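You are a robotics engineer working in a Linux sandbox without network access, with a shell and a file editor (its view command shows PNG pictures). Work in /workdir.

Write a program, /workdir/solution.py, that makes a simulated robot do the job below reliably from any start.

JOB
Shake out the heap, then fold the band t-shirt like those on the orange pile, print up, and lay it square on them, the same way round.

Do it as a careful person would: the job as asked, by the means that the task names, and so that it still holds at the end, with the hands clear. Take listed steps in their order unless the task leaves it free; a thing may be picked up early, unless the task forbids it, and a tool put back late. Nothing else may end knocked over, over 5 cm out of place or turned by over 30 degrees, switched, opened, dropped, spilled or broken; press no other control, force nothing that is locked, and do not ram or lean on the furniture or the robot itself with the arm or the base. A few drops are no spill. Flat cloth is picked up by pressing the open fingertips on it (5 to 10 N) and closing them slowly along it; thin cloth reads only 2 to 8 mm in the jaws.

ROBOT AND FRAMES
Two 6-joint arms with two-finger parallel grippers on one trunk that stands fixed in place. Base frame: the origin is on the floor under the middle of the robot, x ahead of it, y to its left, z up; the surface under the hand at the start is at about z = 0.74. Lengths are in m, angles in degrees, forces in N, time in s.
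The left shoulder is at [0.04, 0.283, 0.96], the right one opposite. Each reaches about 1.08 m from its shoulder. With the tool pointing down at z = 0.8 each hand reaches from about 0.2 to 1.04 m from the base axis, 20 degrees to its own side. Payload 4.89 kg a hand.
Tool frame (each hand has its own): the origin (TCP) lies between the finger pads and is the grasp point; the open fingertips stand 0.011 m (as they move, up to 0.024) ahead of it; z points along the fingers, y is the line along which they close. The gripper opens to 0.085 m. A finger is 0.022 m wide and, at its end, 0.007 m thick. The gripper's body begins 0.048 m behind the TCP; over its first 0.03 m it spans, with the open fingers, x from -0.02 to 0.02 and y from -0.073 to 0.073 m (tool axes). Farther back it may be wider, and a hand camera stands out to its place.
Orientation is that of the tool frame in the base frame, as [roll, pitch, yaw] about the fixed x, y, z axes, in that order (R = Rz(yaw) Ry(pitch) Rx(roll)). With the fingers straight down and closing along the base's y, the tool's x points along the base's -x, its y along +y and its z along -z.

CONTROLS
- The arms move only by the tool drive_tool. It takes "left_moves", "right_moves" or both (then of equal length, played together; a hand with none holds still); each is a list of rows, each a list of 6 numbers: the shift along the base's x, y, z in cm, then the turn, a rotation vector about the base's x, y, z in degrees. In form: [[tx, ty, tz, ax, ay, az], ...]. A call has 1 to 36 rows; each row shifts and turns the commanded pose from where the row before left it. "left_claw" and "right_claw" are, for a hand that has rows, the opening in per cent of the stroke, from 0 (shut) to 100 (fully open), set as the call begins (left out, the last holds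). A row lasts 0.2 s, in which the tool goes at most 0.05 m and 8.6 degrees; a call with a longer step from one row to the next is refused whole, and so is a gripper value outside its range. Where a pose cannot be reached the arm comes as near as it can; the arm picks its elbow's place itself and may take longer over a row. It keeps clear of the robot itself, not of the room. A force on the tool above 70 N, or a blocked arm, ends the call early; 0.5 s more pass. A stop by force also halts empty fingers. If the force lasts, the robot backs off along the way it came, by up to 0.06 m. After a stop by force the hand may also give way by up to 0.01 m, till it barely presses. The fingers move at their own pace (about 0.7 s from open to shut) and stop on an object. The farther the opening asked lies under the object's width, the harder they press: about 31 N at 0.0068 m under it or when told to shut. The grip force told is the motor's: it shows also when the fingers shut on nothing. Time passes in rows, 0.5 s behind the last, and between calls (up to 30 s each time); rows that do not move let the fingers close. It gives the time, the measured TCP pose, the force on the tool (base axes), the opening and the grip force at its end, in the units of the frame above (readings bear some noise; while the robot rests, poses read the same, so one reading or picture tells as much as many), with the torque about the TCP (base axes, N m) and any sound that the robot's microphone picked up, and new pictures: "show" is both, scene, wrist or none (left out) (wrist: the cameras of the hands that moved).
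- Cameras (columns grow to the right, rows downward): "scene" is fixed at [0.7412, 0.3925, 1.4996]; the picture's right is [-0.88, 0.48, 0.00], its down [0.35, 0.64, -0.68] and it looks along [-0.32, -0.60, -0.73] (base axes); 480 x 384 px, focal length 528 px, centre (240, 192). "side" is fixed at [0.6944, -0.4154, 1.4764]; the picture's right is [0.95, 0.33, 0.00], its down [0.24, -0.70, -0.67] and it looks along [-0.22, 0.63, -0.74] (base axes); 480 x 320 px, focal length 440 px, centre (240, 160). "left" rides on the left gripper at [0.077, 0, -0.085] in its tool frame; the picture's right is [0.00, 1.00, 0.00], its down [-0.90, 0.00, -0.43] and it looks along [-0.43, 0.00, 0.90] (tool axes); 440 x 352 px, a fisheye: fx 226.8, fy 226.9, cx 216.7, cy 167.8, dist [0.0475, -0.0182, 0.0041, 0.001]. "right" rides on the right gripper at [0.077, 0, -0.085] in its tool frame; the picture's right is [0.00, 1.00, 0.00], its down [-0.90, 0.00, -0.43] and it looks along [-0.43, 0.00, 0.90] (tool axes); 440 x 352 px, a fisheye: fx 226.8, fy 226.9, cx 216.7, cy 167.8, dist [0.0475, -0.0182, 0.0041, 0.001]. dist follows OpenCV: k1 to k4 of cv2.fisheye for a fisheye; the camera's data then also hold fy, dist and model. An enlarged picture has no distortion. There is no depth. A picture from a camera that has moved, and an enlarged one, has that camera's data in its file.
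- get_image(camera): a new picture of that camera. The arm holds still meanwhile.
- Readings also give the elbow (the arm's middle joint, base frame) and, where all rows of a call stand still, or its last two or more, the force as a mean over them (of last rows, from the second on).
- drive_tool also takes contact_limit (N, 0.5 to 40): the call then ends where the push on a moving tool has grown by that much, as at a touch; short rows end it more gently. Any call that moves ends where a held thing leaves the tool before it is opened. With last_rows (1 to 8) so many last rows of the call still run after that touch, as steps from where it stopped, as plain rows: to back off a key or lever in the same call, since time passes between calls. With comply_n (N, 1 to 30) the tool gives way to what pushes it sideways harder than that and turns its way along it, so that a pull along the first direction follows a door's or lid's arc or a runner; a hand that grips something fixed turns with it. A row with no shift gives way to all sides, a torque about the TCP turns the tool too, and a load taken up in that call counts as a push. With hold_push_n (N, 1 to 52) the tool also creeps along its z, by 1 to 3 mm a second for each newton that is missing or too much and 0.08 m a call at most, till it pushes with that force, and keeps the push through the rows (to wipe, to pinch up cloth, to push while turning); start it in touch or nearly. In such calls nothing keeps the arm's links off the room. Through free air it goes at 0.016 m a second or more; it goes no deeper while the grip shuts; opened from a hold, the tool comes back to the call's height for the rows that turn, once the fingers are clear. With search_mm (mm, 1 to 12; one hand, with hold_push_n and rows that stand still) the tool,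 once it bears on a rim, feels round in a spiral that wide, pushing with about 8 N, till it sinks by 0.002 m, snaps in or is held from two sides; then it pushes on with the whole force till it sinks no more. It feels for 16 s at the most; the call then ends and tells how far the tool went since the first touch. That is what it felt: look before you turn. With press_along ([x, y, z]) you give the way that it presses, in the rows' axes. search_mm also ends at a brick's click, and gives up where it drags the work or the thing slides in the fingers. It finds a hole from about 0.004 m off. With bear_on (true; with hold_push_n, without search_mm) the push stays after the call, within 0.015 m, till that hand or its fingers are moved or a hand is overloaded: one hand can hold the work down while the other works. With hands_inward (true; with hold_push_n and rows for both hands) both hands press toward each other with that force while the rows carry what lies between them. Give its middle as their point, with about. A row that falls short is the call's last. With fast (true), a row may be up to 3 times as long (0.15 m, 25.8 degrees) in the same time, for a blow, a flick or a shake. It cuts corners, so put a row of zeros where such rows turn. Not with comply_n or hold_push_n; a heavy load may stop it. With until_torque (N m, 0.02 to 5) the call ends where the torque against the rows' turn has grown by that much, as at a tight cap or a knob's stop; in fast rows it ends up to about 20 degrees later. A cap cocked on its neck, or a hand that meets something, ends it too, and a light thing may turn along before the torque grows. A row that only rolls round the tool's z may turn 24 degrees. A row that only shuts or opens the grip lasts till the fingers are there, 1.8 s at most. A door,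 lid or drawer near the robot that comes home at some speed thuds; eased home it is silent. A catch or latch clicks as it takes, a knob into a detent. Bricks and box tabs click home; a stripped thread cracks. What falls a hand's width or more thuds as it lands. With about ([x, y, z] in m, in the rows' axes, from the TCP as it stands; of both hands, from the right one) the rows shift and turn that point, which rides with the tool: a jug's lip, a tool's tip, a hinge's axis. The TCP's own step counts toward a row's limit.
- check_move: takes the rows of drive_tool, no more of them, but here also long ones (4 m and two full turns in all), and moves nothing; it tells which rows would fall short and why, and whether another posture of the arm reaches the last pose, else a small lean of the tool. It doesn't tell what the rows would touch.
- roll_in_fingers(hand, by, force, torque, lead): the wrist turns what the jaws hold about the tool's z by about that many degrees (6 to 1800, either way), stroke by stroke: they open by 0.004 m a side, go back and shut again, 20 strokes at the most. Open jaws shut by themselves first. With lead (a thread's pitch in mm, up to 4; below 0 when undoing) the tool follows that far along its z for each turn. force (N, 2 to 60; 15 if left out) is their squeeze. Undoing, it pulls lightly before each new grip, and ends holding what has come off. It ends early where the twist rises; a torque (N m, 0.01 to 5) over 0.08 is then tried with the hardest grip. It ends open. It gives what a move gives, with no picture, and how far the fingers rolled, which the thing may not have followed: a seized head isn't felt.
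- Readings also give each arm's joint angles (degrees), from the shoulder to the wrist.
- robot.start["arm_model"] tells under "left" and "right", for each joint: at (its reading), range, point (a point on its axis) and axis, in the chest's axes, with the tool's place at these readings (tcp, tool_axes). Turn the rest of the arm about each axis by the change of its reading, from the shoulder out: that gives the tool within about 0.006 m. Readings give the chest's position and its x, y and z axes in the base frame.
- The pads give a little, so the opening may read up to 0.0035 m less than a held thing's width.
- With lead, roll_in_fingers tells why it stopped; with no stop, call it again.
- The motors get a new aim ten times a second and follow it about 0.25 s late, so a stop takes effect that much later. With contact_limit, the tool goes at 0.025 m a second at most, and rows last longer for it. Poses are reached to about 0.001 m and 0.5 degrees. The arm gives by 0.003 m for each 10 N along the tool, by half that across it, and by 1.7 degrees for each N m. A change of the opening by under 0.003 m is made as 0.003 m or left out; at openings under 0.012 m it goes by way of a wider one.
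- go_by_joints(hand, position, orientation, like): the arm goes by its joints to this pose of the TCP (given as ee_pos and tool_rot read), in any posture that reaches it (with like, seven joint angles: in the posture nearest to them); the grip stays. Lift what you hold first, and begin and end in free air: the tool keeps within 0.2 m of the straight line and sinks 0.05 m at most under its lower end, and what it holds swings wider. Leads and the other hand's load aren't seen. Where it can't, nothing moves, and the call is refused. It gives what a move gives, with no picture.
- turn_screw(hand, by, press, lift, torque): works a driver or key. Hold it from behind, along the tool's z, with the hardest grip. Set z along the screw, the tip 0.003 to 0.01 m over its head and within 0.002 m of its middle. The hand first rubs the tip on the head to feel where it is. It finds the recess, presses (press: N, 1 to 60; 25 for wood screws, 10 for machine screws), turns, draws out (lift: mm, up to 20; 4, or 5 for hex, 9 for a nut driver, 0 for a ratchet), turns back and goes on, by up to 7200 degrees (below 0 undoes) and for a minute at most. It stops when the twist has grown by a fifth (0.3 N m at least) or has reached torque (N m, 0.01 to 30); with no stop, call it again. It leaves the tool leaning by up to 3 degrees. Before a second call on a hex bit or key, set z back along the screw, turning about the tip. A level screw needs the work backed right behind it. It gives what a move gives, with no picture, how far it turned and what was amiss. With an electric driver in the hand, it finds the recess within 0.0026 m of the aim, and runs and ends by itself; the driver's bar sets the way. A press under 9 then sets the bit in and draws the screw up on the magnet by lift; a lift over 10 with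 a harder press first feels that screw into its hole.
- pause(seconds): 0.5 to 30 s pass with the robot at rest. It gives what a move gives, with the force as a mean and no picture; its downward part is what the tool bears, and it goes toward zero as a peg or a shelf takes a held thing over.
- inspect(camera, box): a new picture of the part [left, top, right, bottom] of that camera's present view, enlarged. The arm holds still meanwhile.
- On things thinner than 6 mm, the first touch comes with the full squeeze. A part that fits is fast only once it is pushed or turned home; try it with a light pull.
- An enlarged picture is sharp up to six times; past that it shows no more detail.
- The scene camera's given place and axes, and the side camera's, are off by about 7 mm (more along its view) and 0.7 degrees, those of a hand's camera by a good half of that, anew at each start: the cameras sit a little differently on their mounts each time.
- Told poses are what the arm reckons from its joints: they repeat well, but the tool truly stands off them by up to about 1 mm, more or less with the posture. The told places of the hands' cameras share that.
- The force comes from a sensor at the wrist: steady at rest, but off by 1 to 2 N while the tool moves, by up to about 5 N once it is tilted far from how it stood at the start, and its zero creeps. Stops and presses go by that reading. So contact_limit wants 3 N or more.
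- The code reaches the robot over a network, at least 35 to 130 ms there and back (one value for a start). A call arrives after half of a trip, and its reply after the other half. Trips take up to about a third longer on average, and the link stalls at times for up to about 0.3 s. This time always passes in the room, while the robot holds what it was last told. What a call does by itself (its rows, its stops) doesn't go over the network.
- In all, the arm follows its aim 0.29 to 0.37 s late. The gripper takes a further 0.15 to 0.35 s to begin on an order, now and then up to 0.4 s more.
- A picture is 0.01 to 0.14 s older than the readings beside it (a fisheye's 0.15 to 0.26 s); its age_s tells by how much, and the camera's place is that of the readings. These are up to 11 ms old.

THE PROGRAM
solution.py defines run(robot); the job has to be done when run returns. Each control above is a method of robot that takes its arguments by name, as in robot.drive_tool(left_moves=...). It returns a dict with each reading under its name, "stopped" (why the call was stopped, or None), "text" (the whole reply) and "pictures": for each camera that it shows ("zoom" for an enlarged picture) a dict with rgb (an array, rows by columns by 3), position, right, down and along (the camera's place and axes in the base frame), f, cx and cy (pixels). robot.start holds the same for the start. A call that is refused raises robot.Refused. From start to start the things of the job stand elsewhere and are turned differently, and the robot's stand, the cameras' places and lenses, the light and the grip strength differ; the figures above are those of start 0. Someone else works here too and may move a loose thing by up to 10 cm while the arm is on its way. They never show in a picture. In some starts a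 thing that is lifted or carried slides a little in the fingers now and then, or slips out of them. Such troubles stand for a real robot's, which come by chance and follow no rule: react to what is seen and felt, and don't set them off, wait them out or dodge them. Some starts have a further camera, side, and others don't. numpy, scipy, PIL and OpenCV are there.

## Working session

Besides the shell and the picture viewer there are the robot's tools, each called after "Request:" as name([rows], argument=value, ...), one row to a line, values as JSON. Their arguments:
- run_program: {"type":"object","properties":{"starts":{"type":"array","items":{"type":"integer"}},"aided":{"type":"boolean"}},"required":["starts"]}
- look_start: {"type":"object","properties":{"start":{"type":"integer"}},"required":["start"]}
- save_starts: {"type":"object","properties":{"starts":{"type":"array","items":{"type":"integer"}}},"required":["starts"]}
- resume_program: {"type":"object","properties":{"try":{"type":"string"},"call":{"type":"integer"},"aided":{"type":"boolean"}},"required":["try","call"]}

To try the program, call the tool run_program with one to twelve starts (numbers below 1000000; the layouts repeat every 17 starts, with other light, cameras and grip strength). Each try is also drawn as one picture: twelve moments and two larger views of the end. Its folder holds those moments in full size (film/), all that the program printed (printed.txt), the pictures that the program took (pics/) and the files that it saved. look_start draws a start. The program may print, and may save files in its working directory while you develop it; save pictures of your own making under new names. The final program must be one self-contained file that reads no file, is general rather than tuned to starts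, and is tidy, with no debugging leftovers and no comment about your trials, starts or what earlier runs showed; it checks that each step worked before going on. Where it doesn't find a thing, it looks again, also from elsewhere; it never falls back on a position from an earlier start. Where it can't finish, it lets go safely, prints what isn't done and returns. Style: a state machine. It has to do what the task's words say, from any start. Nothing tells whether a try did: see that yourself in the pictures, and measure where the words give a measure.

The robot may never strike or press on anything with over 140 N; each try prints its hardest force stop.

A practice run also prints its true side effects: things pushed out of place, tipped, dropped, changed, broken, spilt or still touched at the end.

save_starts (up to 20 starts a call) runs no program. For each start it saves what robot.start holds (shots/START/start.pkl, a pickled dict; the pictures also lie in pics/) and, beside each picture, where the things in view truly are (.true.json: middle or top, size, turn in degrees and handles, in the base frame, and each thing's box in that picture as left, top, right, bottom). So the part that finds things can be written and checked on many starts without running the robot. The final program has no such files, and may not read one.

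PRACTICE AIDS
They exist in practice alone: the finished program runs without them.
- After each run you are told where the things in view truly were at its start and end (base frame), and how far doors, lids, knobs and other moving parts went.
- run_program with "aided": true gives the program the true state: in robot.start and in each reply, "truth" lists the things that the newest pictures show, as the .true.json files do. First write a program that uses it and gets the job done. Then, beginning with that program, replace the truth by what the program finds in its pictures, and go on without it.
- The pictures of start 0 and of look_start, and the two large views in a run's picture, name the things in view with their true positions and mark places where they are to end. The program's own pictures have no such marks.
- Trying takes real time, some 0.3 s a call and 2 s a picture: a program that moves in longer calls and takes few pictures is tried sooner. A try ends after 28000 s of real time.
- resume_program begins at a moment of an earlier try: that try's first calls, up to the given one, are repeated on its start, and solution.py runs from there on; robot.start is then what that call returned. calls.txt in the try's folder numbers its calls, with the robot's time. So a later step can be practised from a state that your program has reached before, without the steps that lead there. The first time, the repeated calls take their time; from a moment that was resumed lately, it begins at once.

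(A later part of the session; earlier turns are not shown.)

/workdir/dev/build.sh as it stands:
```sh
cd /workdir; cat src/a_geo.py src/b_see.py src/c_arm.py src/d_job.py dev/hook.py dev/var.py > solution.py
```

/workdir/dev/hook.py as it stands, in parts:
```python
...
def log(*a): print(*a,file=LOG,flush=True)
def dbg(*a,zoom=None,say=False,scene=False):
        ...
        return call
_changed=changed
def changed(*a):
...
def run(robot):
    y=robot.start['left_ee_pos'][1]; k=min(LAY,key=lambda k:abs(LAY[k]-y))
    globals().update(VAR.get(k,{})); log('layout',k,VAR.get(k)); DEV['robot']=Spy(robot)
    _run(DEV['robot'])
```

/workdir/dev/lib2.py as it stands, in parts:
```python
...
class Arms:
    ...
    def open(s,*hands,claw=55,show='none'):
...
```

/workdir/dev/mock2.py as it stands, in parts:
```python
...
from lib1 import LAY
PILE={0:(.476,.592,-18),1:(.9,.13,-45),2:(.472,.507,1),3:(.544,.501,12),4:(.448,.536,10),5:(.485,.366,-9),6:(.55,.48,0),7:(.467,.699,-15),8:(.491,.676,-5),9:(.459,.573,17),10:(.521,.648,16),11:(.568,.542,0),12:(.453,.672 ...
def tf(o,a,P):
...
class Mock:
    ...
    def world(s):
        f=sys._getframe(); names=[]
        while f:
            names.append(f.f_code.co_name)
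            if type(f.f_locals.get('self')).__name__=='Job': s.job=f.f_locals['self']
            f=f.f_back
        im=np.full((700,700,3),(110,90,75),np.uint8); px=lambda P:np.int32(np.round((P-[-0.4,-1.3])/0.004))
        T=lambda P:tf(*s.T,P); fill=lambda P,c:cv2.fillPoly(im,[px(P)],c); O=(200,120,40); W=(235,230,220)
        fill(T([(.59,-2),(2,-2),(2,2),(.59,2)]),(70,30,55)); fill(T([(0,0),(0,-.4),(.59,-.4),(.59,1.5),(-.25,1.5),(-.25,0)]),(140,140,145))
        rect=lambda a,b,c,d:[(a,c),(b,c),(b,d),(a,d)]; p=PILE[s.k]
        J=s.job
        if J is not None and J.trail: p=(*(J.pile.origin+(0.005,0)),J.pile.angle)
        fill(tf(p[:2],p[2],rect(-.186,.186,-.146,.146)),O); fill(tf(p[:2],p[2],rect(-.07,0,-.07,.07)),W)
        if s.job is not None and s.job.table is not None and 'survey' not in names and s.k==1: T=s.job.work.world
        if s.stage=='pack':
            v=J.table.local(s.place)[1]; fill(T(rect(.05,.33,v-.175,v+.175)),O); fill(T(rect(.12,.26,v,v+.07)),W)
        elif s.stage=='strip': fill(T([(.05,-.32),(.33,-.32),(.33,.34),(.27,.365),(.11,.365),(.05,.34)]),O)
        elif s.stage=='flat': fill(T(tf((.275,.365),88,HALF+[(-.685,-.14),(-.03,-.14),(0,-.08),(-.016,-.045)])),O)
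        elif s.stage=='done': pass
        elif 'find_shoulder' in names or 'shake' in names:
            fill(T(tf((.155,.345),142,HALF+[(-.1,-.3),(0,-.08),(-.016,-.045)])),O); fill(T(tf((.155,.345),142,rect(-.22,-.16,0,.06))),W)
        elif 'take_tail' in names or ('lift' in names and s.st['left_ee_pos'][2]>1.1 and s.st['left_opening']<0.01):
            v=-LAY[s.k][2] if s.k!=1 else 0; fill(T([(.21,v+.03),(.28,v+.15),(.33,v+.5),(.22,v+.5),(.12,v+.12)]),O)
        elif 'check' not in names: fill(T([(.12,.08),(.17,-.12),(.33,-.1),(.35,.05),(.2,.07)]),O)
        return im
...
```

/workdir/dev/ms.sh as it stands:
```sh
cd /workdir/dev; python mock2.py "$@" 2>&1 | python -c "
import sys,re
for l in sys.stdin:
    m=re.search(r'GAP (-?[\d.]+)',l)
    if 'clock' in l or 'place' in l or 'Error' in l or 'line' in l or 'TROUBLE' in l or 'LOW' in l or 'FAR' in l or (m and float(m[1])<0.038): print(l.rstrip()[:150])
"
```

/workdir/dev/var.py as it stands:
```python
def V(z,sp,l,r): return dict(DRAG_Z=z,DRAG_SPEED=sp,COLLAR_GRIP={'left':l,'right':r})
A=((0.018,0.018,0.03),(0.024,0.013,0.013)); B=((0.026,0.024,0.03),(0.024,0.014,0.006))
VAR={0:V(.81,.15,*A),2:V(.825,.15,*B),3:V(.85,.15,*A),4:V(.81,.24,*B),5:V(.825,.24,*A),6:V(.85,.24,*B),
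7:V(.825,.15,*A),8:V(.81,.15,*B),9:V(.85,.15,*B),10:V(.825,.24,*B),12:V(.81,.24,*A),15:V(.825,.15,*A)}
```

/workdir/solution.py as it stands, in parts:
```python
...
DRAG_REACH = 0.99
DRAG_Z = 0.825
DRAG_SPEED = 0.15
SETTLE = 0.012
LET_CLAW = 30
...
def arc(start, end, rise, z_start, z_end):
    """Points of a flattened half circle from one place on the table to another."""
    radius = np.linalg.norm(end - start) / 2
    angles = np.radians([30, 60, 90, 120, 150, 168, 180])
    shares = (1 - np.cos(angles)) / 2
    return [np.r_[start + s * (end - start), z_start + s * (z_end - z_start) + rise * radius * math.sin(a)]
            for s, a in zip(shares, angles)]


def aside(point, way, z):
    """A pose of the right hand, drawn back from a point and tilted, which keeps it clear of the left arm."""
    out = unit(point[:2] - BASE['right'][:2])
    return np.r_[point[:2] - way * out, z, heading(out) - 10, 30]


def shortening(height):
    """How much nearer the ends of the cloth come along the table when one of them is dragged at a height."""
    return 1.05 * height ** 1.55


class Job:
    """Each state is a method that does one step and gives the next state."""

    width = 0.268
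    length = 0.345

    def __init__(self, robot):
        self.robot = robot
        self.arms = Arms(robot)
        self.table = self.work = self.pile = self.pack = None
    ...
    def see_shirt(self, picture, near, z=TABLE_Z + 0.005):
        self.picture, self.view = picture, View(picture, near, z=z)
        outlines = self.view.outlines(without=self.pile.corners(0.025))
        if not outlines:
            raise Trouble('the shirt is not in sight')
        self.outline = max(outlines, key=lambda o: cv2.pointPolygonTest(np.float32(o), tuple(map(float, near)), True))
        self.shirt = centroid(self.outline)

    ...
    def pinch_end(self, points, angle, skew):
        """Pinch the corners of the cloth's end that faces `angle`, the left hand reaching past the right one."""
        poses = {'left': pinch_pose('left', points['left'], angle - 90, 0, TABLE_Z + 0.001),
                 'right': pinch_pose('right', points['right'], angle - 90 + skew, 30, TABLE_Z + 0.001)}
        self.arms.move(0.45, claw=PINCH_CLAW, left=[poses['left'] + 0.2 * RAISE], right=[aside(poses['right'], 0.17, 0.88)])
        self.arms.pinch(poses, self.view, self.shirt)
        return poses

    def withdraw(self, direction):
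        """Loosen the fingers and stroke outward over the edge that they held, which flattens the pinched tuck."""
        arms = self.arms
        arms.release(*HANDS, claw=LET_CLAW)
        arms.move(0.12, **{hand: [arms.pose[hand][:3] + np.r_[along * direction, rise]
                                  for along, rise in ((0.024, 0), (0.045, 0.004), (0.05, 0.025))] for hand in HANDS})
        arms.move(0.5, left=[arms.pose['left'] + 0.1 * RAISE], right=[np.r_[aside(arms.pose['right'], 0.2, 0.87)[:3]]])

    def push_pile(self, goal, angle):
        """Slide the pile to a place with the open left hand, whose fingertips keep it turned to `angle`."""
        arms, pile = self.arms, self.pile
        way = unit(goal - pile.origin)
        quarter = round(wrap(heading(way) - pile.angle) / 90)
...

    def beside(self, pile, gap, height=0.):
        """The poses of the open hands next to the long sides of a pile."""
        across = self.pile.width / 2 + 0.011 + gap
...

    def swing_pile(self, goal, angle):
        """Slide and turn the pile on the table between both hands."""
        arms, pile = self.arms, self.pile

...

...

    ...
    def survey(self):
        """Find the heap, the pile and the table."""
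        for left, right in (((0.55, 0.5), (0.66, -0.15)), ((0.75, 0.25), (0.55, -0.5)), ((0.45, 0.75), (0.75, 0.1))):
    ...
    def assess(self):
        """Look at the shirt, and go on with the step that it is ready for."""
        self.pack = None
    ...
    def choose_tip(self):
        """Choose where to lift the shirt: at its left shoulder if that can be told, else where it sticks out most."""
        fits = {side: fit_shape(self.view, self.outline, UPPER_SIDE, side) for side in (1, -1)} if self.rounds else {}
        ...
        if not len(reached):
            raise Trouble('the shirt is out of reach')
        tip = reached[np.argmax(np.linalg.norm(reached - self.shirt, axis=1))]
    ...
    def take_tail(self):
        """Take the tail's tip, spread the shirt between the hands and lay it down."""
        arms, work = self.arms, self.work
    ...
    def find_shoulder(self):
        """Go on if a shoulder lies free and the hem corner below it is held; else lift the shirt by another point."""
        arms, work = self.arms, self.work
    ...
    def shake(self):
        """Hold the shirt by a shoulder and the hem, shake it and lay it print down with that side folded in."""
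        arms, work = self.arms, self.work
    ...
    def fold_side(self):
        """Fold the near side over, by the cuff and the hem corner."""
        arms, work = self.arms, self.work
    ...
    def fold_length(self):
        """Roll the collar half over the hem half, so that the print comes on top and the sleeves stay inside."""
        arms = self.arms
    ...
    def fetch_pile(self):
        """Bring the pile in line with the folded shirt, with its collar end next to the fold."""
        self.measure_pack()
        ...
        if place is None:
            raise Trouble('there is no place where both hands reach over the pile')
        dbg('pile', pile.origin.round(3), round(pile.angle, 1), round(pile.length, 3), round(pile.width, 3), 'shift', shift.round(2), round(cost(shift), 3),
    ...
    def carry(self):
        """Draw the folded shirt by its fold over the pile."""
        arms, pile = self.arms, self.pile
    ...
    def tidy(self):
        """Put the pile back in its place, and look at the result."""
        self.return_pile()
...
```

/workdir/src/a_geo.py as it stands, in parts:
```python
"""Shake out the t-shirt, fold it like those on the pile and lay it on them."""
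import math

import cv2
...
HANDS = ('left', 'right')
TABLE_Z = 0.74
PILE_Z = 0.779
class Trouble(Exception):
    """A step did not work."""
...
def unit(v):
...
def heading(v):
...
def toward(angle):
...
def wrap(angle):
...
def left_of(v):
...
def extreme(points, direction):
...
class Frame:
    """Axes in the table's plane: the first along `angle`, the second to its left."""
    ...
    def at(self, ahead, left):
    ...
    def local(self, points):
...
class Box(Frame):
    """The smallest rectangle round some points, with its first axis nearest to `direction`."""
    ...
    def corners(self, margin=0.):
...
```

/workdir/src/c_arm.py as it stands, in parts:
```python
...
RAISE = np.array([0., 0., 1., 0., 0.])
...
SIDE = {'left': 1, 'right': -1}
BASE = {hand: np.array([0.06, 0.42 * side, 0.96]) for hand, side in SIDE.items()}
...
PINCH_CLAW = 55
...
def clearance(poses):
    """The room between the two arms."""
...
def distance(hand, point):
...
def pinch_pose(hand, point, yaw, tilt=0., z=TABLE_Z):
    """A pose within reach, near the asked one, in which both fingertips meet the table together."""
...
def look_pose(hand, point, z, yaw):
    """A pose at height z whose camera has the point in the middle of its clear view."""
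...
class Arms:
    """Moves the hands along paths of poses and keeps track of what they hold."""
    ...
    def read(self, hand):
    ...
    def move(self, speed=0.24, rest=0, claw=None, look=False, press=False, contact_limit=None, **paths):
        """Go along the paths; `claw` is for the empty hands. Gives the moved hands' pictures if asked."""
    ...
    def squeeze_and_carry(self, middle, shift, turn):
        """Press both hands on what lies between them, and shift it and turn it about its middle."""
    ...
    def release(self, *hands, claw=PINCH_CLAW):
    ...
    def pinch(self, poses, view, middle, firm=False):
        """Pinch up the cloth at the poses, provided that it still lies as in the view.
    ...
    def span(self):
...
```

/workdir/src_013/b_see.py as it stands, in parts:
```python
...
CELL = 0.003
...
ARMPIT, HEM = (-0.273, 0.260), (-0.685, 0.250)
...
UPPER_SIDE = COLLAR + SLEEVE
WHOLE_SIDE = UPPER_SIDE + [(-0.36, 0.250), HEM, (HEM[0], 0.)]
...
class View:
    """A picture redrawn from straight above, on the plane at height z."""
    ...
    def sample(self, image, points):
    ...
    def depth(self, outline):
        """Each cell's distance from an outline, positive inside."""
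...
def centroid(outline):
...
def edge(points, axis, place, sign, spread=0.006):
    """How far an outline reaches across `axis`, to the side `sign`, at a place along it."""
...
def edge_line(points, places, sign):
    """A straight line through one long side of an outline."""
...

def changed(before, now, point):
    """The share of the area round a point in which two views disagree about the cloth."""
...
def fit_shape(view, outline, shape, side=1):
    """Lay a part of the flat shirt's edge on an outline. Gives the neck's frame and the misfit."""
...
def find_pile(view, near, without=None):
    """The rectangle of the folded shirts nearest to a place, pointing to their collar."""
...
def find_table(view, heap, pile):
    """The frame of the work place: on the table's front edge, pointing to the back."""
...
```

```bash
cd /workdir && cp -r src src_016 && python - <<'E'
import re
p='src/b_see.py'; s=open(p).read()
s=s.replace('''def changed(before''','''def straightened(outline, direction):
    """The rectangle round a folded shirt, set on the line midway between its long sides."""
    box = Box(outline, direction)
    shape = box.local(outline)
    places = np.linspace(0.05 - box.length / 2, box.length / 2 - 0.075, 14)
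    middle = (edge_line(shape, places, 1) + edge_line(shape, places, -1)) / 2
    box.place(box.at(0, middle(0)), box.angle + math.degrees(middle[1]))
    return box


def changed(before''')
open(p,'w').write(s)
p='src/a_geo.py'; s=open(p).read()
s=s.replace('import math\n','import contextlib\nimport math\n')
open(p,'w').write(s)
E
cat > src/d_job.py <<'E'
# ---------------------------------------------------------------- the job

MOST_ROUNDS, MOST_TROUBLES = 6, 8
WIDTH, LENGTH = 0.27, 0.355  # of a folded shirt
LABEL_PLACE = np.array([-0.038, 0.])  # from the middle of a folded shirt
TOLERANCE = 0.025
TIP_INSET = 0.045
SHOULDER_GRIP = 0.150
FAR_FOLD = 0.41
NEAR_HEM = np.array([0.03, -0.33])
SLEEVE_ALLOWANCE = 0.012
COLLAR_GRIP = {'left': (0.022, 0.02, 0.704), 'right': (0.024, 0.014, 0.7)}  # inset, bite, the collar's way in the fold
ROLL = 0.13
CLAMP_REACH, DRAG_REACH = 0.88, 0.995
CLAMP_TILT = 7
DRAG_Z = 0.825
LET_HEIGHT = 0.024
GLIDE_Z = TABLE_Z - 0.007  # open fingers are 0.012 shorter than shut ones
TABLE_FRONT = -0.25
PARK = np.array([0.45, -0.62, 1.12, 0., 0.])


def arc(start, end, rise, z_start, z_end):
    """Points of a flattened half circle from one place on the table to another."""
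    radius = np.linalg.norm(end - start) / 2
    angles = np.radians([30, 60, 90, 120, 150, 168, 180])
    shares = (1 - np.cos(angles)) / 2
    return [np.r_[start + s * (end - start), z_start + s * (z_end - z_start) + rise * radius * math.sin(a)]
            for s, a in zip(shares, angles)]


def aside(point, way, z):
    """A pose of the right hand, drawn back from a point and tilted, which keeps it clear of the left arm."""
    out = unit(point[:2] - BASE['right'][:2])
    return np.r_[point[:2] - way * out, z, heading(out) - 10, 30]


def swung(hand, pose):
    """A place above a pose, with the arm swung away from the other one."""
    out = pose[:2] - BASE[hand][:2]
    radius = np.clip(np.linalg.norm(out), 0.45, 0.78)
    return np.r_[BASE[hand][:2] + radius * toward(heading(out) + 30 * SIDE[hand]), max(pose[2], 1.)]


def shortening(height):
    """How much nearer the ends of the cloth come along the table when one of them is dragged at a height."""
    return 1.05 * height ** 1.55


class Job:
    """Each state is a method that does one step and gives the next state."""

    def __init__(self, robot):
        self.arms = Arms(robot)
        self.table = self.work = self.pile = self.pack = None
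        self.picture = self.view = self.outline = self.shirt = self.grip = None
        self.trail = []  # the moves of the pile that are still to be undone
        self.covered = False  # whether the shirt has been drawn on to the pile
        self.rounds = 0

    # -- looking

    def see_shirt(self, picture, near, z=TABLE_Z + 0.005):
        self.picture, self.view = picture, View(picture, near, z=z)
        outlines = self.view.outlines(without=self.pile.corners(0.025))
        if not outlines:
            raise Trouble('the shirt is not in sight')
        self.outline = max(outlines, key=lambda o: cv2.pointPolygonTest(np.float32(o), tuple(map(float, near)), True))
        self.shirt = centroid(self.outline)

    def see_pack(self, picture):
        self.see_shirt(picture, self.shirt, TABLE_Z + 0.018)
        self.pack = straightened(self.outline, -self.work.left)
        dbg('pack', round(self.pack.angle, 1), round(self.pack.length, 3), round(self.pack.width, 3), round(self.pack.fill, 3), (self.pack.local(self.view.label(self.outline)).mean(0) + (self.pack.length / 2, 0)).round(3))

    def pile_view(self, picture):
        return View(picture, self.pile.origin, 0.4, PILE_Z + (0.012 if self.covered else -0.004))

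    def see_pile(self, picture):
        found = find_pile(self.pile_view(picture), self.pile.origin, self.pack and self.pack.corners(0.015))
        dbg('pile', self.pile.origin.round(3), round(self.pile.angle, 1), found and (found.origin.round(3), round(found.angle, 1), round(found.length, 3), round(found.width, 3)))
        self.pile = found or self.pile

    def print_shows(self):
        return len(self.view.label(self.outline)) * CELL ** 2 > 0.0006

    def rise_to(self, hand, goal):
        pose = self.arms.pose[hand]
        return [np.r_[pose[:2], max(pose[2], 0.9)], goal]

    def look(self, point, height):
        """Look at the shirt with the right hand and at the pile with the left one."""
        pictures = self.arms.move(0.55, rest=1, claw=100, look=True,
                                  left=self.rise_to('left', look_pose('left', self.pile.origin, 1.17, self.work.angle)),
                                  right=self.rise_to('right', look_pose('right', point, height, self.work.angle)))
        self.see_pile(pictures['left'])
        self.see_shirt(pictures['right'], point)

    def look_at_pile(self, point=None):
        """Put the right hand away, and give the left one's picture from above the pile or another point."""
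        arms, pose = self.arms, self.arms.pose['right']
        if np.linalg.norm(pose[:3] - PARK[:3]) > 0.05:
            arms.move(0.6, right=[np.r_[pose[:2] + 0.2 * unit(PARK[:2] - pose[:2]), max(pose[2], 0.95)], PARK])
        yaw = self.pile.angle + 90 if self.pile.ahead @ self.work.left < -0.6 else self.work.angle
        goal = look_pose('left', self.pile.origin if point is None else point, 1.2, yaw)
        return arms.move(0.55, rest=1, claw=100, look=True, left=self.rise_to('left', goal))['left']

    def misplacement(self, picture):
        """By how much the shirt on the pile stands over its edges or is shifted or turned, in metres."""
        pile, view = self.pile, self.pile_view(picture)
        outline = min(view.outlines(), key=lambda o: np.linalg.norm(centroid(o) - pile.origin), default=None)
        label = [] if outline is None else view.label(outline)
        if len(label) * CELL ** 2 < 0.005:
            return math.inf
        over = np.max(abs(pile.local(outline)) - (LENGTH / 2, WIDTH / 2), axis=0)
        label = Box(label, pile.ahead)
        shift = abs(pile.local(label.origin) - LABEL_PLACE)
        turn = abs(label.ahead @ pile.left) * LENGTH / 2
        dbg('laid', 'over', over.round(3), 'label', (pile.local(label.origin) - LABEL_PLACE).round(3), round(wrap(label.angle - pile.angle), 1), zoom='left')
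        return max(*over, *shift, turn)

    # -- handling the cloth

    def tauten(self, frame, most):
        """Part the hands till the cloth pulls. Gives their places across the frame for a light tension."""
        arms = self.arms
        more = (most - arms.span()) / 2
        if more > 0:
            arms.move(contact_limit=3.5,
                      **{hand: [arms.pose[hand][:2] + SIDE[hand] * more * frame.left] for hand in HANDS})
        return [frame.local(arms.pose[hand][:2])[1] - 0.007 * SIDE[hand] for hand in HANDS]

    def pinch_end(self, points, angle, skew):
        """Pinch the corners of the cloth's end that faces `angle`, the left hand reaching past the right one."""
        poses = {'left': pinch_pose('left', points['left'], angle - 90, 0, TABLE_Z + 0.001),
                 'right': pinch_pose('right', points['right'], angle - 90 + skew, 30, TABLE_Z + 0.001)}
        self.arms.move(0.45, claw=PINCH_CLAW, left=[poses['left'] + 0.2 * RAISE],
                       right=[aside(poses['right'], 0.17, 0.88)])
        self.arms.pinch(poses, self.view, self.shirt)
        return poses

    def withdraw(self, direction):
        """Loosen the fingers and stroke outward over the edge that they held, which flattens the pinched tuck."""
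        arms = self.arms
        arms.release(*HANDS, claw=30)
        stroke = [np.r_[along * direction, rise] for along, rise in ((0.024, 0), (0.045, 0.004), (0.05, 0.025))]
        arms.move(0.12, **{hand: [arms.pose[hand][:3] + step for step in stroke] for hand in HANDS})
        arms.move(0.5, left=[arms.pose['left'] + 0.1 * RAISE], right=[aside(arms.pose['right'], 0.2, 0.87)[:3]])

    def put_down(self, hand):
        """Lift the cloth that a hand holds, and lower it in a heap on to the work place."""
        arms, place = self.arms, self.work.at(0.17, -0.1)
        arms.move(0.4, rest=2, **{hand: [np.r_[arms.pose[hand][:2], max(arms.pose[hand][2], 1.1)],
                                         np.r_[place, 1.3], np.r_[place, 0.84]]})
        arms.release(hand)
        self.covered = False

    # -- moving the pile

    def push_pile(self, goal, angle):
        """Slide the pile to a place with the open left hand, whose fingertips keep it turned to `angle`."""
        arms, pile = self.arms, self.pile
        way = unit(goal - pile.origin)
        quarter = round(wrap(heading(way) - pile.angle) / 90)
        normal = toward(pile.angle + 90 * quarter)
        behind = ((WIDTH if quarter % 2 else LENGTH) / 2 + 0.011) / (way @ normal) * way
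        yaw, tilt = angle + 90 * quarter, CLAMP_TILT
        if normal @ (pile.origin - BASE['left'][:2]) < 0:
            yaw, tilt = yaw + 180, -tilt
        slip = 0.25 * left_of(normal) * (left_of(normal) @ (goal - pile.origin))
        start, end = pile.origin - behind - 0.045 * normal, goal - behind + slip
        arms.move(0.55, claw=100, left=[np.r_[start, 0.9, wrap(yaw), tilt]])
        arms.move(left=[np.r_[start, 0.76], np.r_[start + 0.01 * normal, GLIDE_Z]])
        arms.move(0.1, left=[np.r_[point, GLIDE_Z] for point in (
            pile.origin - behind, end - 0.008 * way, end, end, end - 0.025 * normal)])
        pile.place(goal, angle)
        arms.move(0.5, left=[np.r_[end - 0.05 * normal, 0.92]])

    def beside(self, pile, gap, height=0.):
        """The poses of the open hands next to the long sides of a pile."""
        across = WIDTH / 2 + 0.011 + gap
        return {hand: pile.pose(0, across * SIDE[hand], GLIDE_Z + height, 90, -CLAMP_TILT * SIDE[hand])
                for hand in HANDS}

    def ways_in(self):
        """For each hand, a path from afar to the side of the pile. The right one passes low under the left arm."""
        high, near, low = (self.beside(self.pile, *place) for place in ((0.04, 0.09), (0.04, 0.02), (0.03, 0)))
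        return {'left': [np.r_[swung('left', high['left']), high['left'][3:]], high['left'], low['left']],
                'right': [aside(near['right'], 0.2, 0.88), aside(near['right'], 0.08, 0.81), near['right'], low['right']]}

    def swing_pile(self, goal, angle):
        """Slide and turn the pile on the table between both hands."""
        arms, pile = self.arms, self.pile
        ways = self.ways_in()
        arms.move(0.5, claw=100, **{hand: way[:1] for hand, way in ways.items()})
        for hand in HANDS[::-1]:
            arms.move(**{hand: ways[hand][1:]})
        arms.move(0.1, **{hand: [pose] for hand, pose in self.beside(pile, 0.008).items()})
        turn = wrap(angle - pile.angle)
        arms.squeeze_and_carry(pile.origin, goal - pile.origin, turn)
        pile.place(goal, pile.angle + turn)
        for hand, way in self.ways_in().items():
            arms.move(**{hand: way[::-1]})

    def move_pile(self, means, goal, angle):
        self.trail.append((means, self.pile.origin, self.pile.angle))
        means(goal, angle)

    def return_pile(self):
        """Take the pile back along the way that it came, and put it right where it stood."""
        if not self.trail:
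            return
        _, home, angle = self.trail[0]
        while self.trail:
            self.see_pile(self.look_at_pile())
            means, goal, turned = self.trail[-1]
            means(goal, turned)
            self.trail.pop()
        for tries_left in (2, 1, 0):
            self.picture = self.look_at_pile()
            self.see_pile(self.picture)
            if np.linalg.norm(self.pile.origin - home) < (0.02 if tries_left else 0.04):
                return
            if tries_left:
                self.push_pile(home, angle)
        raise Trouble('the pile is not back in its place')

    # -- states

    def survey(self):
        """Find the heap, the pile and the table."""
        for left, right in (((0.55, 0.5), (0.66, -0.15)), ((0.75, 0.25), (0.55, -0.5)), ((0.45, 0.75), (0.75, 0.1))):
            places = {'left': np.array(left), 'right': np.array(right)}
            pictures = self.arms.move(0.55, rest=1, claw=100, look=True,
                                      **{hand: [look_pose(hand, places[hand], 1.3, 0)] for hand in HANDS})
            for hand, place in places.items():
                self.pile = self.pile or find_pile(View(pictures[hand], place, 0.7, PILE_Z - 0.004), place)
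            if self.pile is None:
                continue
            with contextlib.suppress(Trouble):
                self.see_shirt(pictures['right'], places['right'])
                self.work = Frame(self.shirt, self.pile.angle)
                self.look(self.shirt, 1.3)
                self.table = table = find_table(self.view, self.outline, self.pile)
            if self.table:
                # The shirt is folded a little askew, the more so the farther off the table stands.
                self.work = Frame((0, 0), table.angle + np.clip(60 * (table.origin @ table.ahead) - 29, 4, 10))
                self.work.origin = table.world(NEAR_HEM) - self.work.world(NEAR_HEM)
                return self.choose_tip
        print('Not done: the heap, the pile or the table was not found.')
        return None

    def assess(self):
        """Look at the shirt, and go on with the step that it is ready for."""
        self.pack = None
        self.look(self.shirt, 1.33)
        slack = 1 if self.rounds < MOST_ROUNDS else 2
        print_up = self.print_shows()
        box = Box(self.outline, -self.work.left if print_up else self.work.left)
        dbg('assess', round(box.angle, 1), round(box.length, 3), round(box.width, 3), round(box.fill, 3), print_up, zoom='right')
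        if abs(box.width - WIDTH) > 0.07 or box.fill < 0.75:
            neck, misfit = fit_shape(self.view, self.outline, WHOLE_SIDE)
            dbg('flat', round(misfit, 4), neck.angle, self.work.local(neck.origin).round(3))
            flat = not print_up and misfit < 0.0125 and neck.ahead @ self.work.left > 0.9
            return self.fold_side if flat and not REJECT('flat') else self.choose_tip
        if print_up:
            self.see_pack(self.picture)
            pack, label = self.pack, self.view.label(self.outline)
            errors = [(pack.length - 0.348) / 0.036, (pack.width - 0.28) / 0.028, (1 - pack.fill) / 0.14,
                      pack.local(label).mean(axis=0)[1] / 0.022 if len(label) else math.inf]
        else:
            errors = [(box.length - 0.675) / 0.045, (box.width - 0.273) / 0.028, (1 - box.fill) / 0.13]
        if np.abs(errors).max() < slack and not REJECT('pack' if print_up else 'strip'):
            return self.fetch_pile if print_up else self.fold_length
        # A bad fold is undone by lifting the shirt by the left side of its collar.
        point = box.at(box.length / 2, -0.08 if print_up else 0.08)
        point = self.outline[np.argmin(np.linalg.norm(self.outline - point, axis=1))]
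        self.grip = point - 0.018 * box.ahead, box.angle + 90
        return self.lift

    def choose_tip(self):
        """Choose where to lift the shirt: at its left shoulder if that can be told, else where it sticks out most."""
        fits = {side: fit_shape(self.view, self.outline, UPPER_SIDE, side) for side in (1, -1) if self.rounds}
        side = min(fits, key=lambda s: fits[s][1], default=None)
        if side and fits[side][1] < 0.008:
            neck = fits[side][0]
            wanted = -1 if self.print_shows() else 1
            point = neck.at(-0.11, 0.25 * side) if side == wanted else neck.at(-0.055, 0.095 * wanted)
            if self.view.sample(self.view.orange, point) and distance('left', point) < 1.02:
                self.grip = point, neck.angle + 90
                return self.lift
        reached = self.outline[distance('left', self.outline) < 1.02]
        if not len(reached):
            raise Trouble('the shirt is out of reach')
        tip = reached[np.argmax(np.linalg.norm(reached - self.shirt, axis=1))]
        inward = unit(self.shirt - tip)
        self.grip = tip + TIP_INSET * inward, heading(inward)
        return self.lift

    def lift(self):
        """Lift the shirt by one point, shake it out, and lay down its lowest end as a tail."""
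        if self.rounds >= MOST_ROUNDS:
            return self.give_up
        arms, table = self.arms, self.table
        point, yaw = self.grip
        azimuth = heading(point - BASE['left'][:2])
        arms.move(0.6, right=[PARK])
        pose = pinch_pose('left', point, azimuth + wrap(2 * (yaw - azimuth)) / 2)
        arms.pinch({'left': pose}, self.view, self.shirt, firm=True)
        self.rounds += 1
        self.pack = None
        start = table.local((0, 0))[1] - 0.06
        top, swing = table.pose(0.14, start, 1.55, -45), table.pose(0.14, start + 0.18, 1.55, -45)
        arms.move(0.45, left=[np.r_[point, 1.0], top])
        arms.move(0.5, rest=4, left=[swing, top] * 2)
        pictures = arms.move(0.4, look=True, claw=100,
                             left=[table.pose(0.18, start + 0.12, 1.47, -55), table.pose(0.31, start + 0.6, 1.15, -90)],
                             right=[[0.5, -0.5, 1.15], table.pose(0.15, start + 0.02, 1.12, 90, -10)])
        self.see_shirt(pictures['right'], table.at(0.2, start + 0.25))
        return self.take_tail

    def take_tail(self):
        """Take the tail's tip, spread the shirt between the hands and lay it down."""
        arms, table = self.arms, self.table
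        held = arms.pose['left']
        tail = self.outline[(held[:2] - self.outline) @ table.left > 0.25]
        if not len(tail):
            raise Trouble('the shirt did not fall open')
        tip = tail[np.argmax(np.linalg.norm(tail - held[:2], axis=1))]
        inward = unit(held[:2] - tip)
        arms.pinch({'right': pinch_pose('right', tip + 0.02 * inward, heading(inward))}, self.view, held[:2], firm=True)
        half = (arms.span() + 0.05) / 2
        arms.move(0.4, left=[held + 0.05 * RAISE, table.pose(0.1, 0.12 + half, 1.28, -90)],
                  right=[arms.pose['right'] + 0.16 * RAISE, table.pose(0.1, 0.12 - half, 1.28, 90)])
        left, right = self.tauten(table, 0.86)
        arms.move(0.35,
                  left=[table.pose(*p, -90) for p in ((0.05, left, 1.2), (0.3, left, 1.0), (0.36, left - 0.07, 0.82))],
                  right=[table.pose(*p, 90) for p in ((0.05, right, 1.2), (0.32, right, 0.96), (0.43, right + 0.05, 0.78))])
        arms.release('left')
        return self.find_shoulder

    def find_shoulder(self):
        """Go on if a shoulder lies free and the hem corner below it is held; else lift the shirt by another point."""
        arms, table = self.arms, self.table
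        point = table.at(0.22, 0.15)
        pictures = arms.move(0.55, rest=1, claw=100, look=True, left=[
            np.r_[arms.pose['left'][:2] + 0.04 * table.left, 0.95], look_pose('left', point, 1.17, table.angle - 20)])
        self.see_shirt(pictures['left'], point)
        fits = {side: fit_shape(self.view, self.outline, UPPER_SIDE, side) for side in (1, -1)}
        side = min(fits, key=lambda s: fits[s][1])
        neck, misfit = fits[side]
        held = arms.pose['right'][:2]
        dbg('diag', side, round(misfit, 4), self.print_shows(), neck.angle, neck.local(held).round(3))
        if misfit < 0.008 and side == 1 and np.linalg.norm(neck.local(held) - HEM) < 0.22:
            reach = edge(neck.local(self.outline), 1, SHOULDER_GRIP, 1)
            self.grip = neck.at(reach - 0.016, SHOULDER_GRIP), wrap(neck.angle + 170)
            return self.shake
        if misfit < 0.006:
            self.grip = neck.at(-0.11, 0.25 * side), neck.angle + 90
        else:
            tip = extreme(self.outline, table.left if self.rounds % 2 else -table.ahead)
            near = self.outline[abs(np.linalg.norm(self.outline - tip, axis=1) - 0.08) < 0.02]
            self.grip = (near.mean(axis=0) if len(near) else tip), table.angle + 90
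        arms.release('right')
        arms.move(0.5, right=[arms.pose['right'] + 0.15 * RAISE])
        return self.lift

    def shake(self):
        """Hold the shirt by a shoulder and the hem, shake it and lay it print down with that side folded in."""
        arms, work = self.arms, self.work
        arms.pinch({'left': pinch_pose('left', *self.grip)}, self.view, self.shirt, firm=True)
        half = min(arms.span(), 0.57) / 2
        high = {'left': 1.29, 'right': 1.37}
        arms.move(0.4, **{hand: [np.r_[arms.pose[hand][:2], 0.96],
                                 work.pose(0.05, SIDE[hand] * half, high[hand], -90 * SIDE[hand])] for hand in HANDS})
        along = dict(zip(HANDS, self.tauten(work, 0.65)))

        def path(hand, *places):
            return [np.r_[work.at(ahead, along[hand]), z] for ahead, z in places]

        arms.move(0.65, rest=2,
                  **{hand: path(hand, *((ahead, high[hand]) for ahead in (0.15, 0, 0.15, 0, -0.19))) for hand in HANDS})
        far = FAR_FOLD
        arms.move(0.3, left=path('left', (-0.16, 1.25), (far - 0.04, 0.80), (far, 0.76), (far, 0.752)),
                  right=path('right', (-0.16, 1.33), (far - 0.01, 0.86), (far + 0.045, 0.81), (far + 0.01, 0.825),
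                             (far - 0.05, 0.80), (far - 0.08, 0.757)))
        arms.release(*HANDS)
        self.shirt = work.at(0.15, 0.03)
        return self.assess

    def fold_side(self):
        """Fold the near side over, by the cuff and the hem corner."""
        arms, work = self.arms, self.work
        neck = fit_shape(self.view, self.outline, UPPER_SIDE + [(-0.45, 0.25)])[0]
        shape = neck.local(self.outline)
        far = edge_line(shape, np.linspace(-0.08, -0.6, 14), -1)
        dbg('far', far(-0.08).round(3), far(-0.6).round(3))
        grips = {'left': extreme(shape, (0.1, 1)) - (0.008, 0.016),
                 'right': extreme(shape, (-1, 1)) + (0.02, -0.016)}
        grips['right'][1] -= max(0., 0.032 - self.table.local(neck.world(grips['right']))[0])
        width = {'left': WIDTH + SLEEVE_ALLOWANCE - 0.002, 'right': WIDTH - 0.008}
        yaws = {'left': neck.angle - 180, 'right': neck.angle}
        arms.pinch({hand: pinch_pose(hand, neck.world(grips[hand]), yaws[hand]) for hand in HANDS}, self.view, self.shirt)
        pull = max(0.02, work.local(neck.at(-0.6, far(-0.6) + WIDTH))[0] - 0.048)
        paths = {}
        for hand, (along, across) in grips.items():
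            start = neck.at(along, across + pull)
            end = neck.at(along, 2 * (far(along) + width[hand]) - across + pull)
            paths[hand] = [np.r_[neck.at(along, across + 0.01), 0.755], np.r_[start, 0.76],
                           *arc(start, end, 0.8, 0.76, 0.758)]
        arms.move(0.3, **paths)
        arms.release(*HANDS)
        self.shirt = neck.at(-0.34, pull)
        return self.assess

    def fold_length(self):
        """Roll the collar half over the hem half, so that the print comes on top and the sleeves stay inside."""
        arms = self.arms
        self.see_shirt(self.picture, self.shirt, TABLE_Z + 0.01)
        box = straightened(self.outline, self.work.left)
        strip = Frame(box.at(box.length / 2, 0), box.angle)
        shape = strip.local(self.outline)
        dbg('widths', [(edge(shape, 0, s, 1) - edge(shape, 0, s, -1)).round(3).item() for s in (-0.06, -0.1, -0.2, -0.3, -0.4, -0.5, -0.6)])
        starts, ends = {}, {}
        for hand in HANDS:
            inset, bite, way = COLLAR_GRIP[hand]
            across = edge(shape, 0, -0.07, -SIDE[hand]) + inset * SIDE[hand]
            along = edge(shape, 1, across, 1) - bite
            starts[hand] = strip.at(along, across)
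            ends[hand] = strip.at(-way - along, across - 0.003 * SIDE[hand])

        # The strip is first drawn along itself, so far that the left hand can finish the fold.
        steps = np.arange(0.03, 0.45, 0.01)
        least, enough = (next((s for s in steps if distance('left', ends['left'] + s * strip.ahead) < reach), steps[-1])
                         for reach in (1.015, 1.005))
        room = max([0.] + [s for s in steps if distance('right', starts['right'] + s * strip.ahead) < 1.04])
        shift = np.clip(room, least, max(enough, 0.09))
        lead = min(shift, room)
        height = next(h for h in np.arange(0.12, 0.6, 0.01) if shortening(h) - shortening(0.12) >= shift - lead)
        dbg('shift', round(shift, 3), 'lead', round(lead, 3), 'height', round(height, 2), 'strip', strip.origin.round(3), round(strip.angle, 1))
        poses = self.pinch_end(starts, strip.angle, 30)
        paths = {}
        for hand in HANDS:
            start, end = Frame(starts[hand], strip.angle), Frame(ends[hand] + shift * strip.ahead, strip.angle)
            yaw = poses[hand][3] - 18 * (hand == 'left')
            paths[hand] = [np.r_[start.origin, 0.76], np.r_[start.at(0.3 * lead, 0), TABLE_Z + 0.8 * height],
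                           np.r_[start.at(lead, 0), TABLE_Z + height], np.r_[start.at(lead - height, 0), TABLE_Z + ROLL],
                           np.r_[end.at(0.2, 0), TABLE_Z + ROLL, yaw], np.r_[end.at(0.04, 0), TABLE_Z + 0.055],
                           np.r_[end.origin, TABLE_Z + LET_HEIGHT]]
        arms.move(**paths)
        self.withdraw(-strip.ahead)
        self.shirt = strip.at(shift - 1.5 * LENGTH, 0)
        return self.assess

    def fetch_pile(self):
        """Bring the pile in line with the folded shirt, with its collar end next to the fold."""
        self.see_pile(self.look_at_pile())
        pile, pack = self.pile, self.pack
        rim = np.vstack([np.linspace(a, b, 20) for a, b in zip(pack.corners(), np.roll(pack.corners(), 1, axis=0))])

        def cost(shift):
            """Of pushing the pile to where both hands can take it between them."""
            moved = Frame(pile.world(shift), pile.angle)
            poses = self.beside(moved, 0)
            gap = np.max(abs(moved.local(rim)) - (LENGTH / 2, WIDTH / 2), axis=1).min()
            overhang = TABLE_FRONT + 0.14 - self.table.local(moved.origin)[0]
            strain = max(0, distance('right', poses['right']) - CLAMP_REACH) + max(0, 0.05 - clearance(poses))
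            blocked = np.any(shift) and (gap < 0.07 or overhang > 0)
            return 100 * blocked + 30 * strain + np.linalg.norm(shift) + abs(shift).min()

        def suits(place):
            return (np.linalg.norm(rim - place.origin, axis=1).min() > 0.24
                    and distance('right', place.at(0.01 - LENGTH / 2, -0.11)) < DRAG_REACH
                    and clearance(self.beside(place, 0)) > 0.05)

        shifts = [size * toward(angle + slant) for size in np.arange(0.04, 0.4, 0.02)
                  for angle in (-90, 180) for slant in (0, -12, 12, -24, 24)]
        shift = min([np.zeros(2)] + shifts, key=cost)
        ends = (Frame(pack.at(-pack.length / 2, 0) - travel * toward(pack.angle + slant), pack.angle + 0.82 * slant)
                for slant in range(0, 61, 4) for travel in np.arange(0.38, 0.55, 0.005))
        place = next(filter(suits, (Frame(end.at(LENGTH / 2, 0), end.angle) for end in ends)), None)
        if place is None:
            raise Trouble('there is no place where both hands reach over the pile')
        dbg('fetch', 'shift', shift.round(2), round(cost(shift), 3), 'place', place.origin.round(3), round(place.angle, 1))
        if np.any(shift):
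            self.move_pile(self.push_pile, pile.world(shift), pile.angle)
            self.see_pile(self.look_at_pile())
        self.move_pile(self.swing_pile, place.origin, place.angle)
        return self.carry

    def carry(self):
        """Draw the folded shirt by its fold over the pile."""
        arms, planned = self.arms, self.pile
        picture = self.look_at_pile((planned.origin + self.pack.origin) / 2)
        self.see_pile(picture)
        self.see_pack(picture)
        dbg('carry', zoom='left')
        pile, pack = self.pile, self.pack
        if np.linalg.norm(pile.origin - planned.origin) > 0.06 or pile.ahead @ planned.ahead < 0.95:
            raise Trouble('the pile did not come to the shirt')
        shape = pack.local(self.outline)
        grips = {}
        for hand in HANDS:
            across = edge(shape, 0, 0.05 - pack.length / 2, SIDE[hand]) - 0.03 * SIDE[hand]
            grips[hand] = edge(shape, 1, across, -1) + 0.014, across
        poses = self.pinch_end({hand: pack.world(grips[hand]) for hand in HANDS}, pack.angle + 180, 45)
        turn = wrap(pile.angle - pack.angle)
        fold = np.array([np.mean([grip[0] for grip in grips.values()]) - 0.014, 0])
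        start, goal = pack.world(fold), pile.at(FOLD_GOAL, 0)
        paths = {hand: [] for hand in HANDS}
        for share, turned, z in ((0, 0, 0.765), (0.06, 0.1, DRAG_Z - 0.015), (0.15, 0.28, DRAG_Z), (0.4, 0.6, DRAG_Z),
                                 (0.85, 0.95, DRAG_Z), (1, 1, PILE_Z + LET_HEIGHT)):
            bar = Frame(start + share * (goal - start), pack.angle + turned * turn)
            for hand in HANDS:
                angles = poses[hand][3:] + (turned * turn, 0) + share ** 2 * np.array([15, 6]) * (hand == 'right')
                paths[hand].append(np.r_[bar.world(grips[hand] - fold), z, angles])
        self.covered, self.pack = True, None
        arms.move(0.15, **paths)
        self.withdraw(-pile.ahead)
        return self.check

    def check(self):
        """See that the shirt lies square on the pile, while it can still be done over."""
        if (self.misplacement(self.look_at_pile()) > TOLERANCE + 0.005 or REJECT('laid')) and self.rounds < MOST_ROUNDS:
            raise Trouble('the shirt does not lie square on the pile')
        return self.finish

    def finish(self):
        """Put the pile back in its place, and look at the result."""
        self.return_pile()
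        if self.misplacement(self.picture) > TOLERANCE + 0.005:
            print('Not done: the folded shirt does not lie square on the pile.')
        else:
            print('Done: the shirt lies folded on the pile.')
        return None

    def free_hands(self):
        """Set down what the hands hold, and draw them up and apart."""
        arms = self.arms
        carrier = next((hand for hand in HANDS if hand in arms.holding and (self.covered or arms.pose[hand][2] > 0.9)), None)
        empty = [hand for hand in HANDS if hand != carrier]
        if arms.holding - {carrier}:
            arms.release(*empty)
        for hand in empty:
            with contextlib.suppress(Trouble):
                arms.move(**{hand: [arms.pose[hand] + 0.08 * RAISE * (arms.pose[hand][2] < 1), swung(hand, arms.pose[hand])]})
        if carrier:
            self.put_down(carrier)

    def take_off(self):
        """Take the shirt off the pile, by a part that lies on the table or else by its middle."""
        picture = self.look_at_pile()
        try:
            self.see_shirt(picture, self.pile.origin)
            point, z = self.outline[np.argmax(self.view.sample(self.view.depth(self.outline), self.outline))], TABLE_Z
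            point = self.view.grid.reshape(-1, 2)[np.argmax(self.view.depth(self.outline))]
        except Trouble:
            self.view, point, z = self.pile_view(picture), self.pile.at(0.1, 0), PILE_Z
        pose = pinch_pose('left', point, heading(point - BASE['left'][:2]), z=z)
        self.arms.pinch({'left': pose}, self.view, self.pile.origin)
        self.put_down('left')

    def recover(self):
        """Clear the pile and put it back, and go on from how the shirt lies then."""
        self.free_hands()
        if self.covered:
            self.take_off()
        self.return_pile()
        self.shirt = self.work.at(0.2, 0.)
        return self.assess

    def give_up(self):
        for step in (self.free_hands, lambda: self.arms.release(*HANDS), self.return_pile, self.free_hands):
            with contextlib.suppress(Trouble):
                step()
        print('Not done: the shirt is not folded and laid on the pile.')
        return None


def run(robot):
    job = Job(robot)
    state, troubles = job.survey, 0
    while state:
        try:
            state = state()
        except Trouble as trouble:
            print(f'{state.__name__}: {trouble}')
            dbg('TROUBLE', state.__name__, trouble)
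            troubles += 1
            if troubles > MOST_TROUBLES or not job.table:
                state = job.give_up
            elif state == job.finish:
                job.free_hands()
            else:
                state = job.recover
E
python - <<'E'
p='/workdir/src/d_job.py'; s=open(p).read()
s=s.replace("            point, z = self.outline[np.argmax(self.view.sample(self.view.depth(self.outline), self.outline))], TABLE_Z\n            point = self.view.grid.reshape(-1, 2)[np.argmax(self.view.depth(self.outline))]\n","            point, z = self.view.grid.reshape(-1, 2)[np.argmax(self.view.depth(self.outline))], TABLE_Z\n")
s=s.replace("DRAG_Z = 0.825\n","DRAG_Z = 0.825\nFOLD_GOAL = -0.17  # from the middle of the pile\n")
open(p,'w').write(s)
p='/workdir/dev/hook.py'; s=open(p).read()
s=s.replace("_changed=changed","REJ=[]\ndef REJECT(k):\n    if k in REJ: REJ.remove(k); log('   * REJECT',k); return True\n    return False\n_changed=changed")
s=s.replace("globals().update(VAR.get(k,{})); log('layout',k,VAR.get(k))","globals().update(VAR.get(k,{})); log('layout',k,VAR.get(k))")
open(p,'w').write(s)
p='/workdir/dev/mock2.py'; s=open(p).read()
s=s.replace("6:(.55,.48,0)","6:(.574,.55,7)").replace("11:(.568,.542,0)","11:(.562,.531,-13)")
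s=s.replace("rect(-.186,.186,-.146,.146)","rect(-.177,.177,-.136,.136)").replace("rect(-.07,0,-.07,.07)","rect(-.075,0,-.075,.075)")
s=s.replace("if J is not None and J.trail: p=","if J is not None and (J.trail or J.covered): p=")
s=s.replace("and 'survey' not in names and s.k==1: T=","and 'survey' not in names and (s.k==1 or s.stage!='survey'): T=")
s=s.replace("v=J.table.local(s.place)[1]","v=J.work.local(s.place)[1]")
open(p,'w').write(s)
E
echo 'VAR={}' > dev/var.py; sh dev/build.sh; sh dev/ms.sh 0 2 3 4 5 6 7 8 9 10 11 12 13 14 15 16
```

```text
0 clock 170.0 cpu 1.7
    [40] fold_length n21 clk 74.2 (+5. ... ff 20 GAP 0.035 (0, 4)
    * fetch shift [ 0.   -0.08] 0.08 place [0.581 0.299] -86.0
    [78] finish/return_pile/swing_pile ... ff 0 GAP 0.033 (0, 4)
2 clock 172.4 cpu 1.7
    * fetch shift [ 0.   -0.04] 0.04 place [0.636 0.283] -86.0
    [78] finish/return_pile/swing_pile ... ff 0 GAP 0.036 (0, 4)
3 clock 173.1 cpu 1.8
    * fetch shift [-0.06 -0.01] 0.072 place [0.628 0.337] -75.8
4 clock 171.9 cpu 1.8
    * fetch shift [ 0.   -0.04] 0.04 place [0.582 0.254] -86.1
5 clock 153.0 cpu 1.7
    * fetch shift [0. 0.] 0.0 place [0.632 0.279] -86.0
    [73] finish/return_pile/swing_pile ... ff 0 GAP 0.037 (0, 4)
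6 clock 174.9 cpu 1.8
    * fetch shift [ 0.   -0.14] 0.14 place [0.627 0.33 ] -76.4
7 clock 170.9 cpu 1.9
    [40] fold_length n21 clk 74.2 (+5. ... ff 20 GAP 0.036 (0, 4)
    * fetch shift [ 0.   -0.18] 0.18 place [0.27  0.281] -36.8
    [57] fetch_pile/move_pile/swing_pi ... ff 0 GAP 0.028 (0, 4)
    [68] carry n23 clk 128.6 (+5.4) re ... ff 20 GAP -0.001 (0, 5)
    [69] carry/withdraw/release/claws ... ff 0 GAP -0.000 (0, 5)
    [70] carry/withdraw n3 clk 130.8 ( ... ff 0 GAP 0.011 (0, 5)
8 clock 173.2 cpu 1.8
    * fetch shift [ 0.   -0.18] 0.18 place [0.583 0.345] -76.3
9 clock 175.8 cpu 1.8
    * fetch shift [ 0.   -0.12] 0.12 place [0.596 0.256] -86.1
10 clock 172.8 cpu 1.9
    * fetch shift [-0.05 -0.22] 0.266 place [0.325 0.295] -36.5
    [68] carry n23 clk 129.3 (+5.3) re ... ff 20 GAP -0.012 (0, 5)
    [69] carry/withdraw/release/claws ... ff 0 GAP -0.012 (0, 5)
    [70] carry/withdraw n3 clk 131.5 ( ... ff 0 GAP -0.023 (0, 5)
    [71] carry/withdraw n3 clk 132.8 ( ... ff 0 GAP 0.030 (0, 6)
11 clock 169.9 cpu 1.7
    * fetch shift [ 0.   -0.06] 0.06 place [0.628 0.345] -75.9
fetch_pile: there is no place where both hands reach over the pile
fetch_pile: there is no place where both hands reach over the pile
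fetch_pile: there is no place where both hands reach over the pile
fetch_pile: there is no place where both hands reach over the pile
fetch_pile: there is no place where both hands reach over the pile
fetch_pile: there is no place where both hands reach over the pile
fetch_pile: there is no place where both hands reach over the pile
fetch_pile: there is no place where both hands reach over the pile
fetch_pile: there is no place where both hands reach over the pile
12 clock 175.8 cpu 4.2
    [40] fold_length n21 clk 74.2 (+5. ... ff 20 GAP 0.033 (0, 4)
    * TROUBLE fetch_pile there is no place where both hands reach over the pile
    * TROUBLE fetch_pile there is no place where both hands reach over the pile
    * TROUBLE fetch_pile there is no place where both hands reach over the pile
    * TROUBLE fetch_pile there is no place where both hands reach over the pile
    * TROUBLE fetch_pile there is no place where both hands reach over the pile
    * TROUBLE fetch_pile there is no place where both hands reach over the pile
    * TROUBLE fetch_pile there is no place where both hands reach over the pile
    * TROUBLE fetch_pile there is no place where both hands reach over the pile
    * TROUBLE fetch_pile there is no place where both hands reach over the pile
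fetch_pile: there is no place where both hands reach over the pile
fetch_pile: there is no place where both hands reach over the pile
fetch_pile: there is no place where both hands reach over the pile
fetch_pile: there is no place where both hands reach over the pile
fetch_pile: there is no place where both hands reach over the pile
fetch_pile: there is no place where both hands reach over the pile
fetch_pile: there is no place where both hands reach over the pile
fetch_pile: there is no place where both hands reach over the pile
fetch_pile: there is no place where both hands reach over the pile
13 clock 176.5 cpu 4.7
    [40] fold_length n21 clk 74.2 (+5. ... ff 20 GAP 0.035 (0, 4)
    * TROUBLE fetch_pile there is no place where both hands reach over the pile
    * TROUBLE fetch_pile there is no place where both hands reach over the pile
    * TROUBLE fetch_pile there is no place where both hands reach over the pile
    * TROUBLE fetch_pile there is no place where both hands reach over the pile
    * TROUBLE fetch_pile there is no place where both hands reach over the pile
    * TROUBLE fetch_pile there is no place where both hands reach over the pile
    * TROUBLE fetch_pile there is no place where both hands reach over the pile
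    * TROUBLE fetch_pile there is no place where both hands reach over the pile
    * TROUBLE fetch_pile there is no place where both hands reach over the pile
14 clock 155.2 cpu 1.6
    * fetch shift [0. 0.] 0.0 place [0.632 0.279] -86.0
    [73] finish/return_pile/swing_pile ... ff 0 GAP 0.037 (0, 4)
15 clock 175.9 cpu 1.7
    * fetch shift [ 0.   -0.14] 0.14 place [0.596 0.256] -86.1
16 clock 172.5 cpu 1.8
    * fetch shift [-0.08  0.  ] 0.08 place [0.611 0.381] -67.8
```

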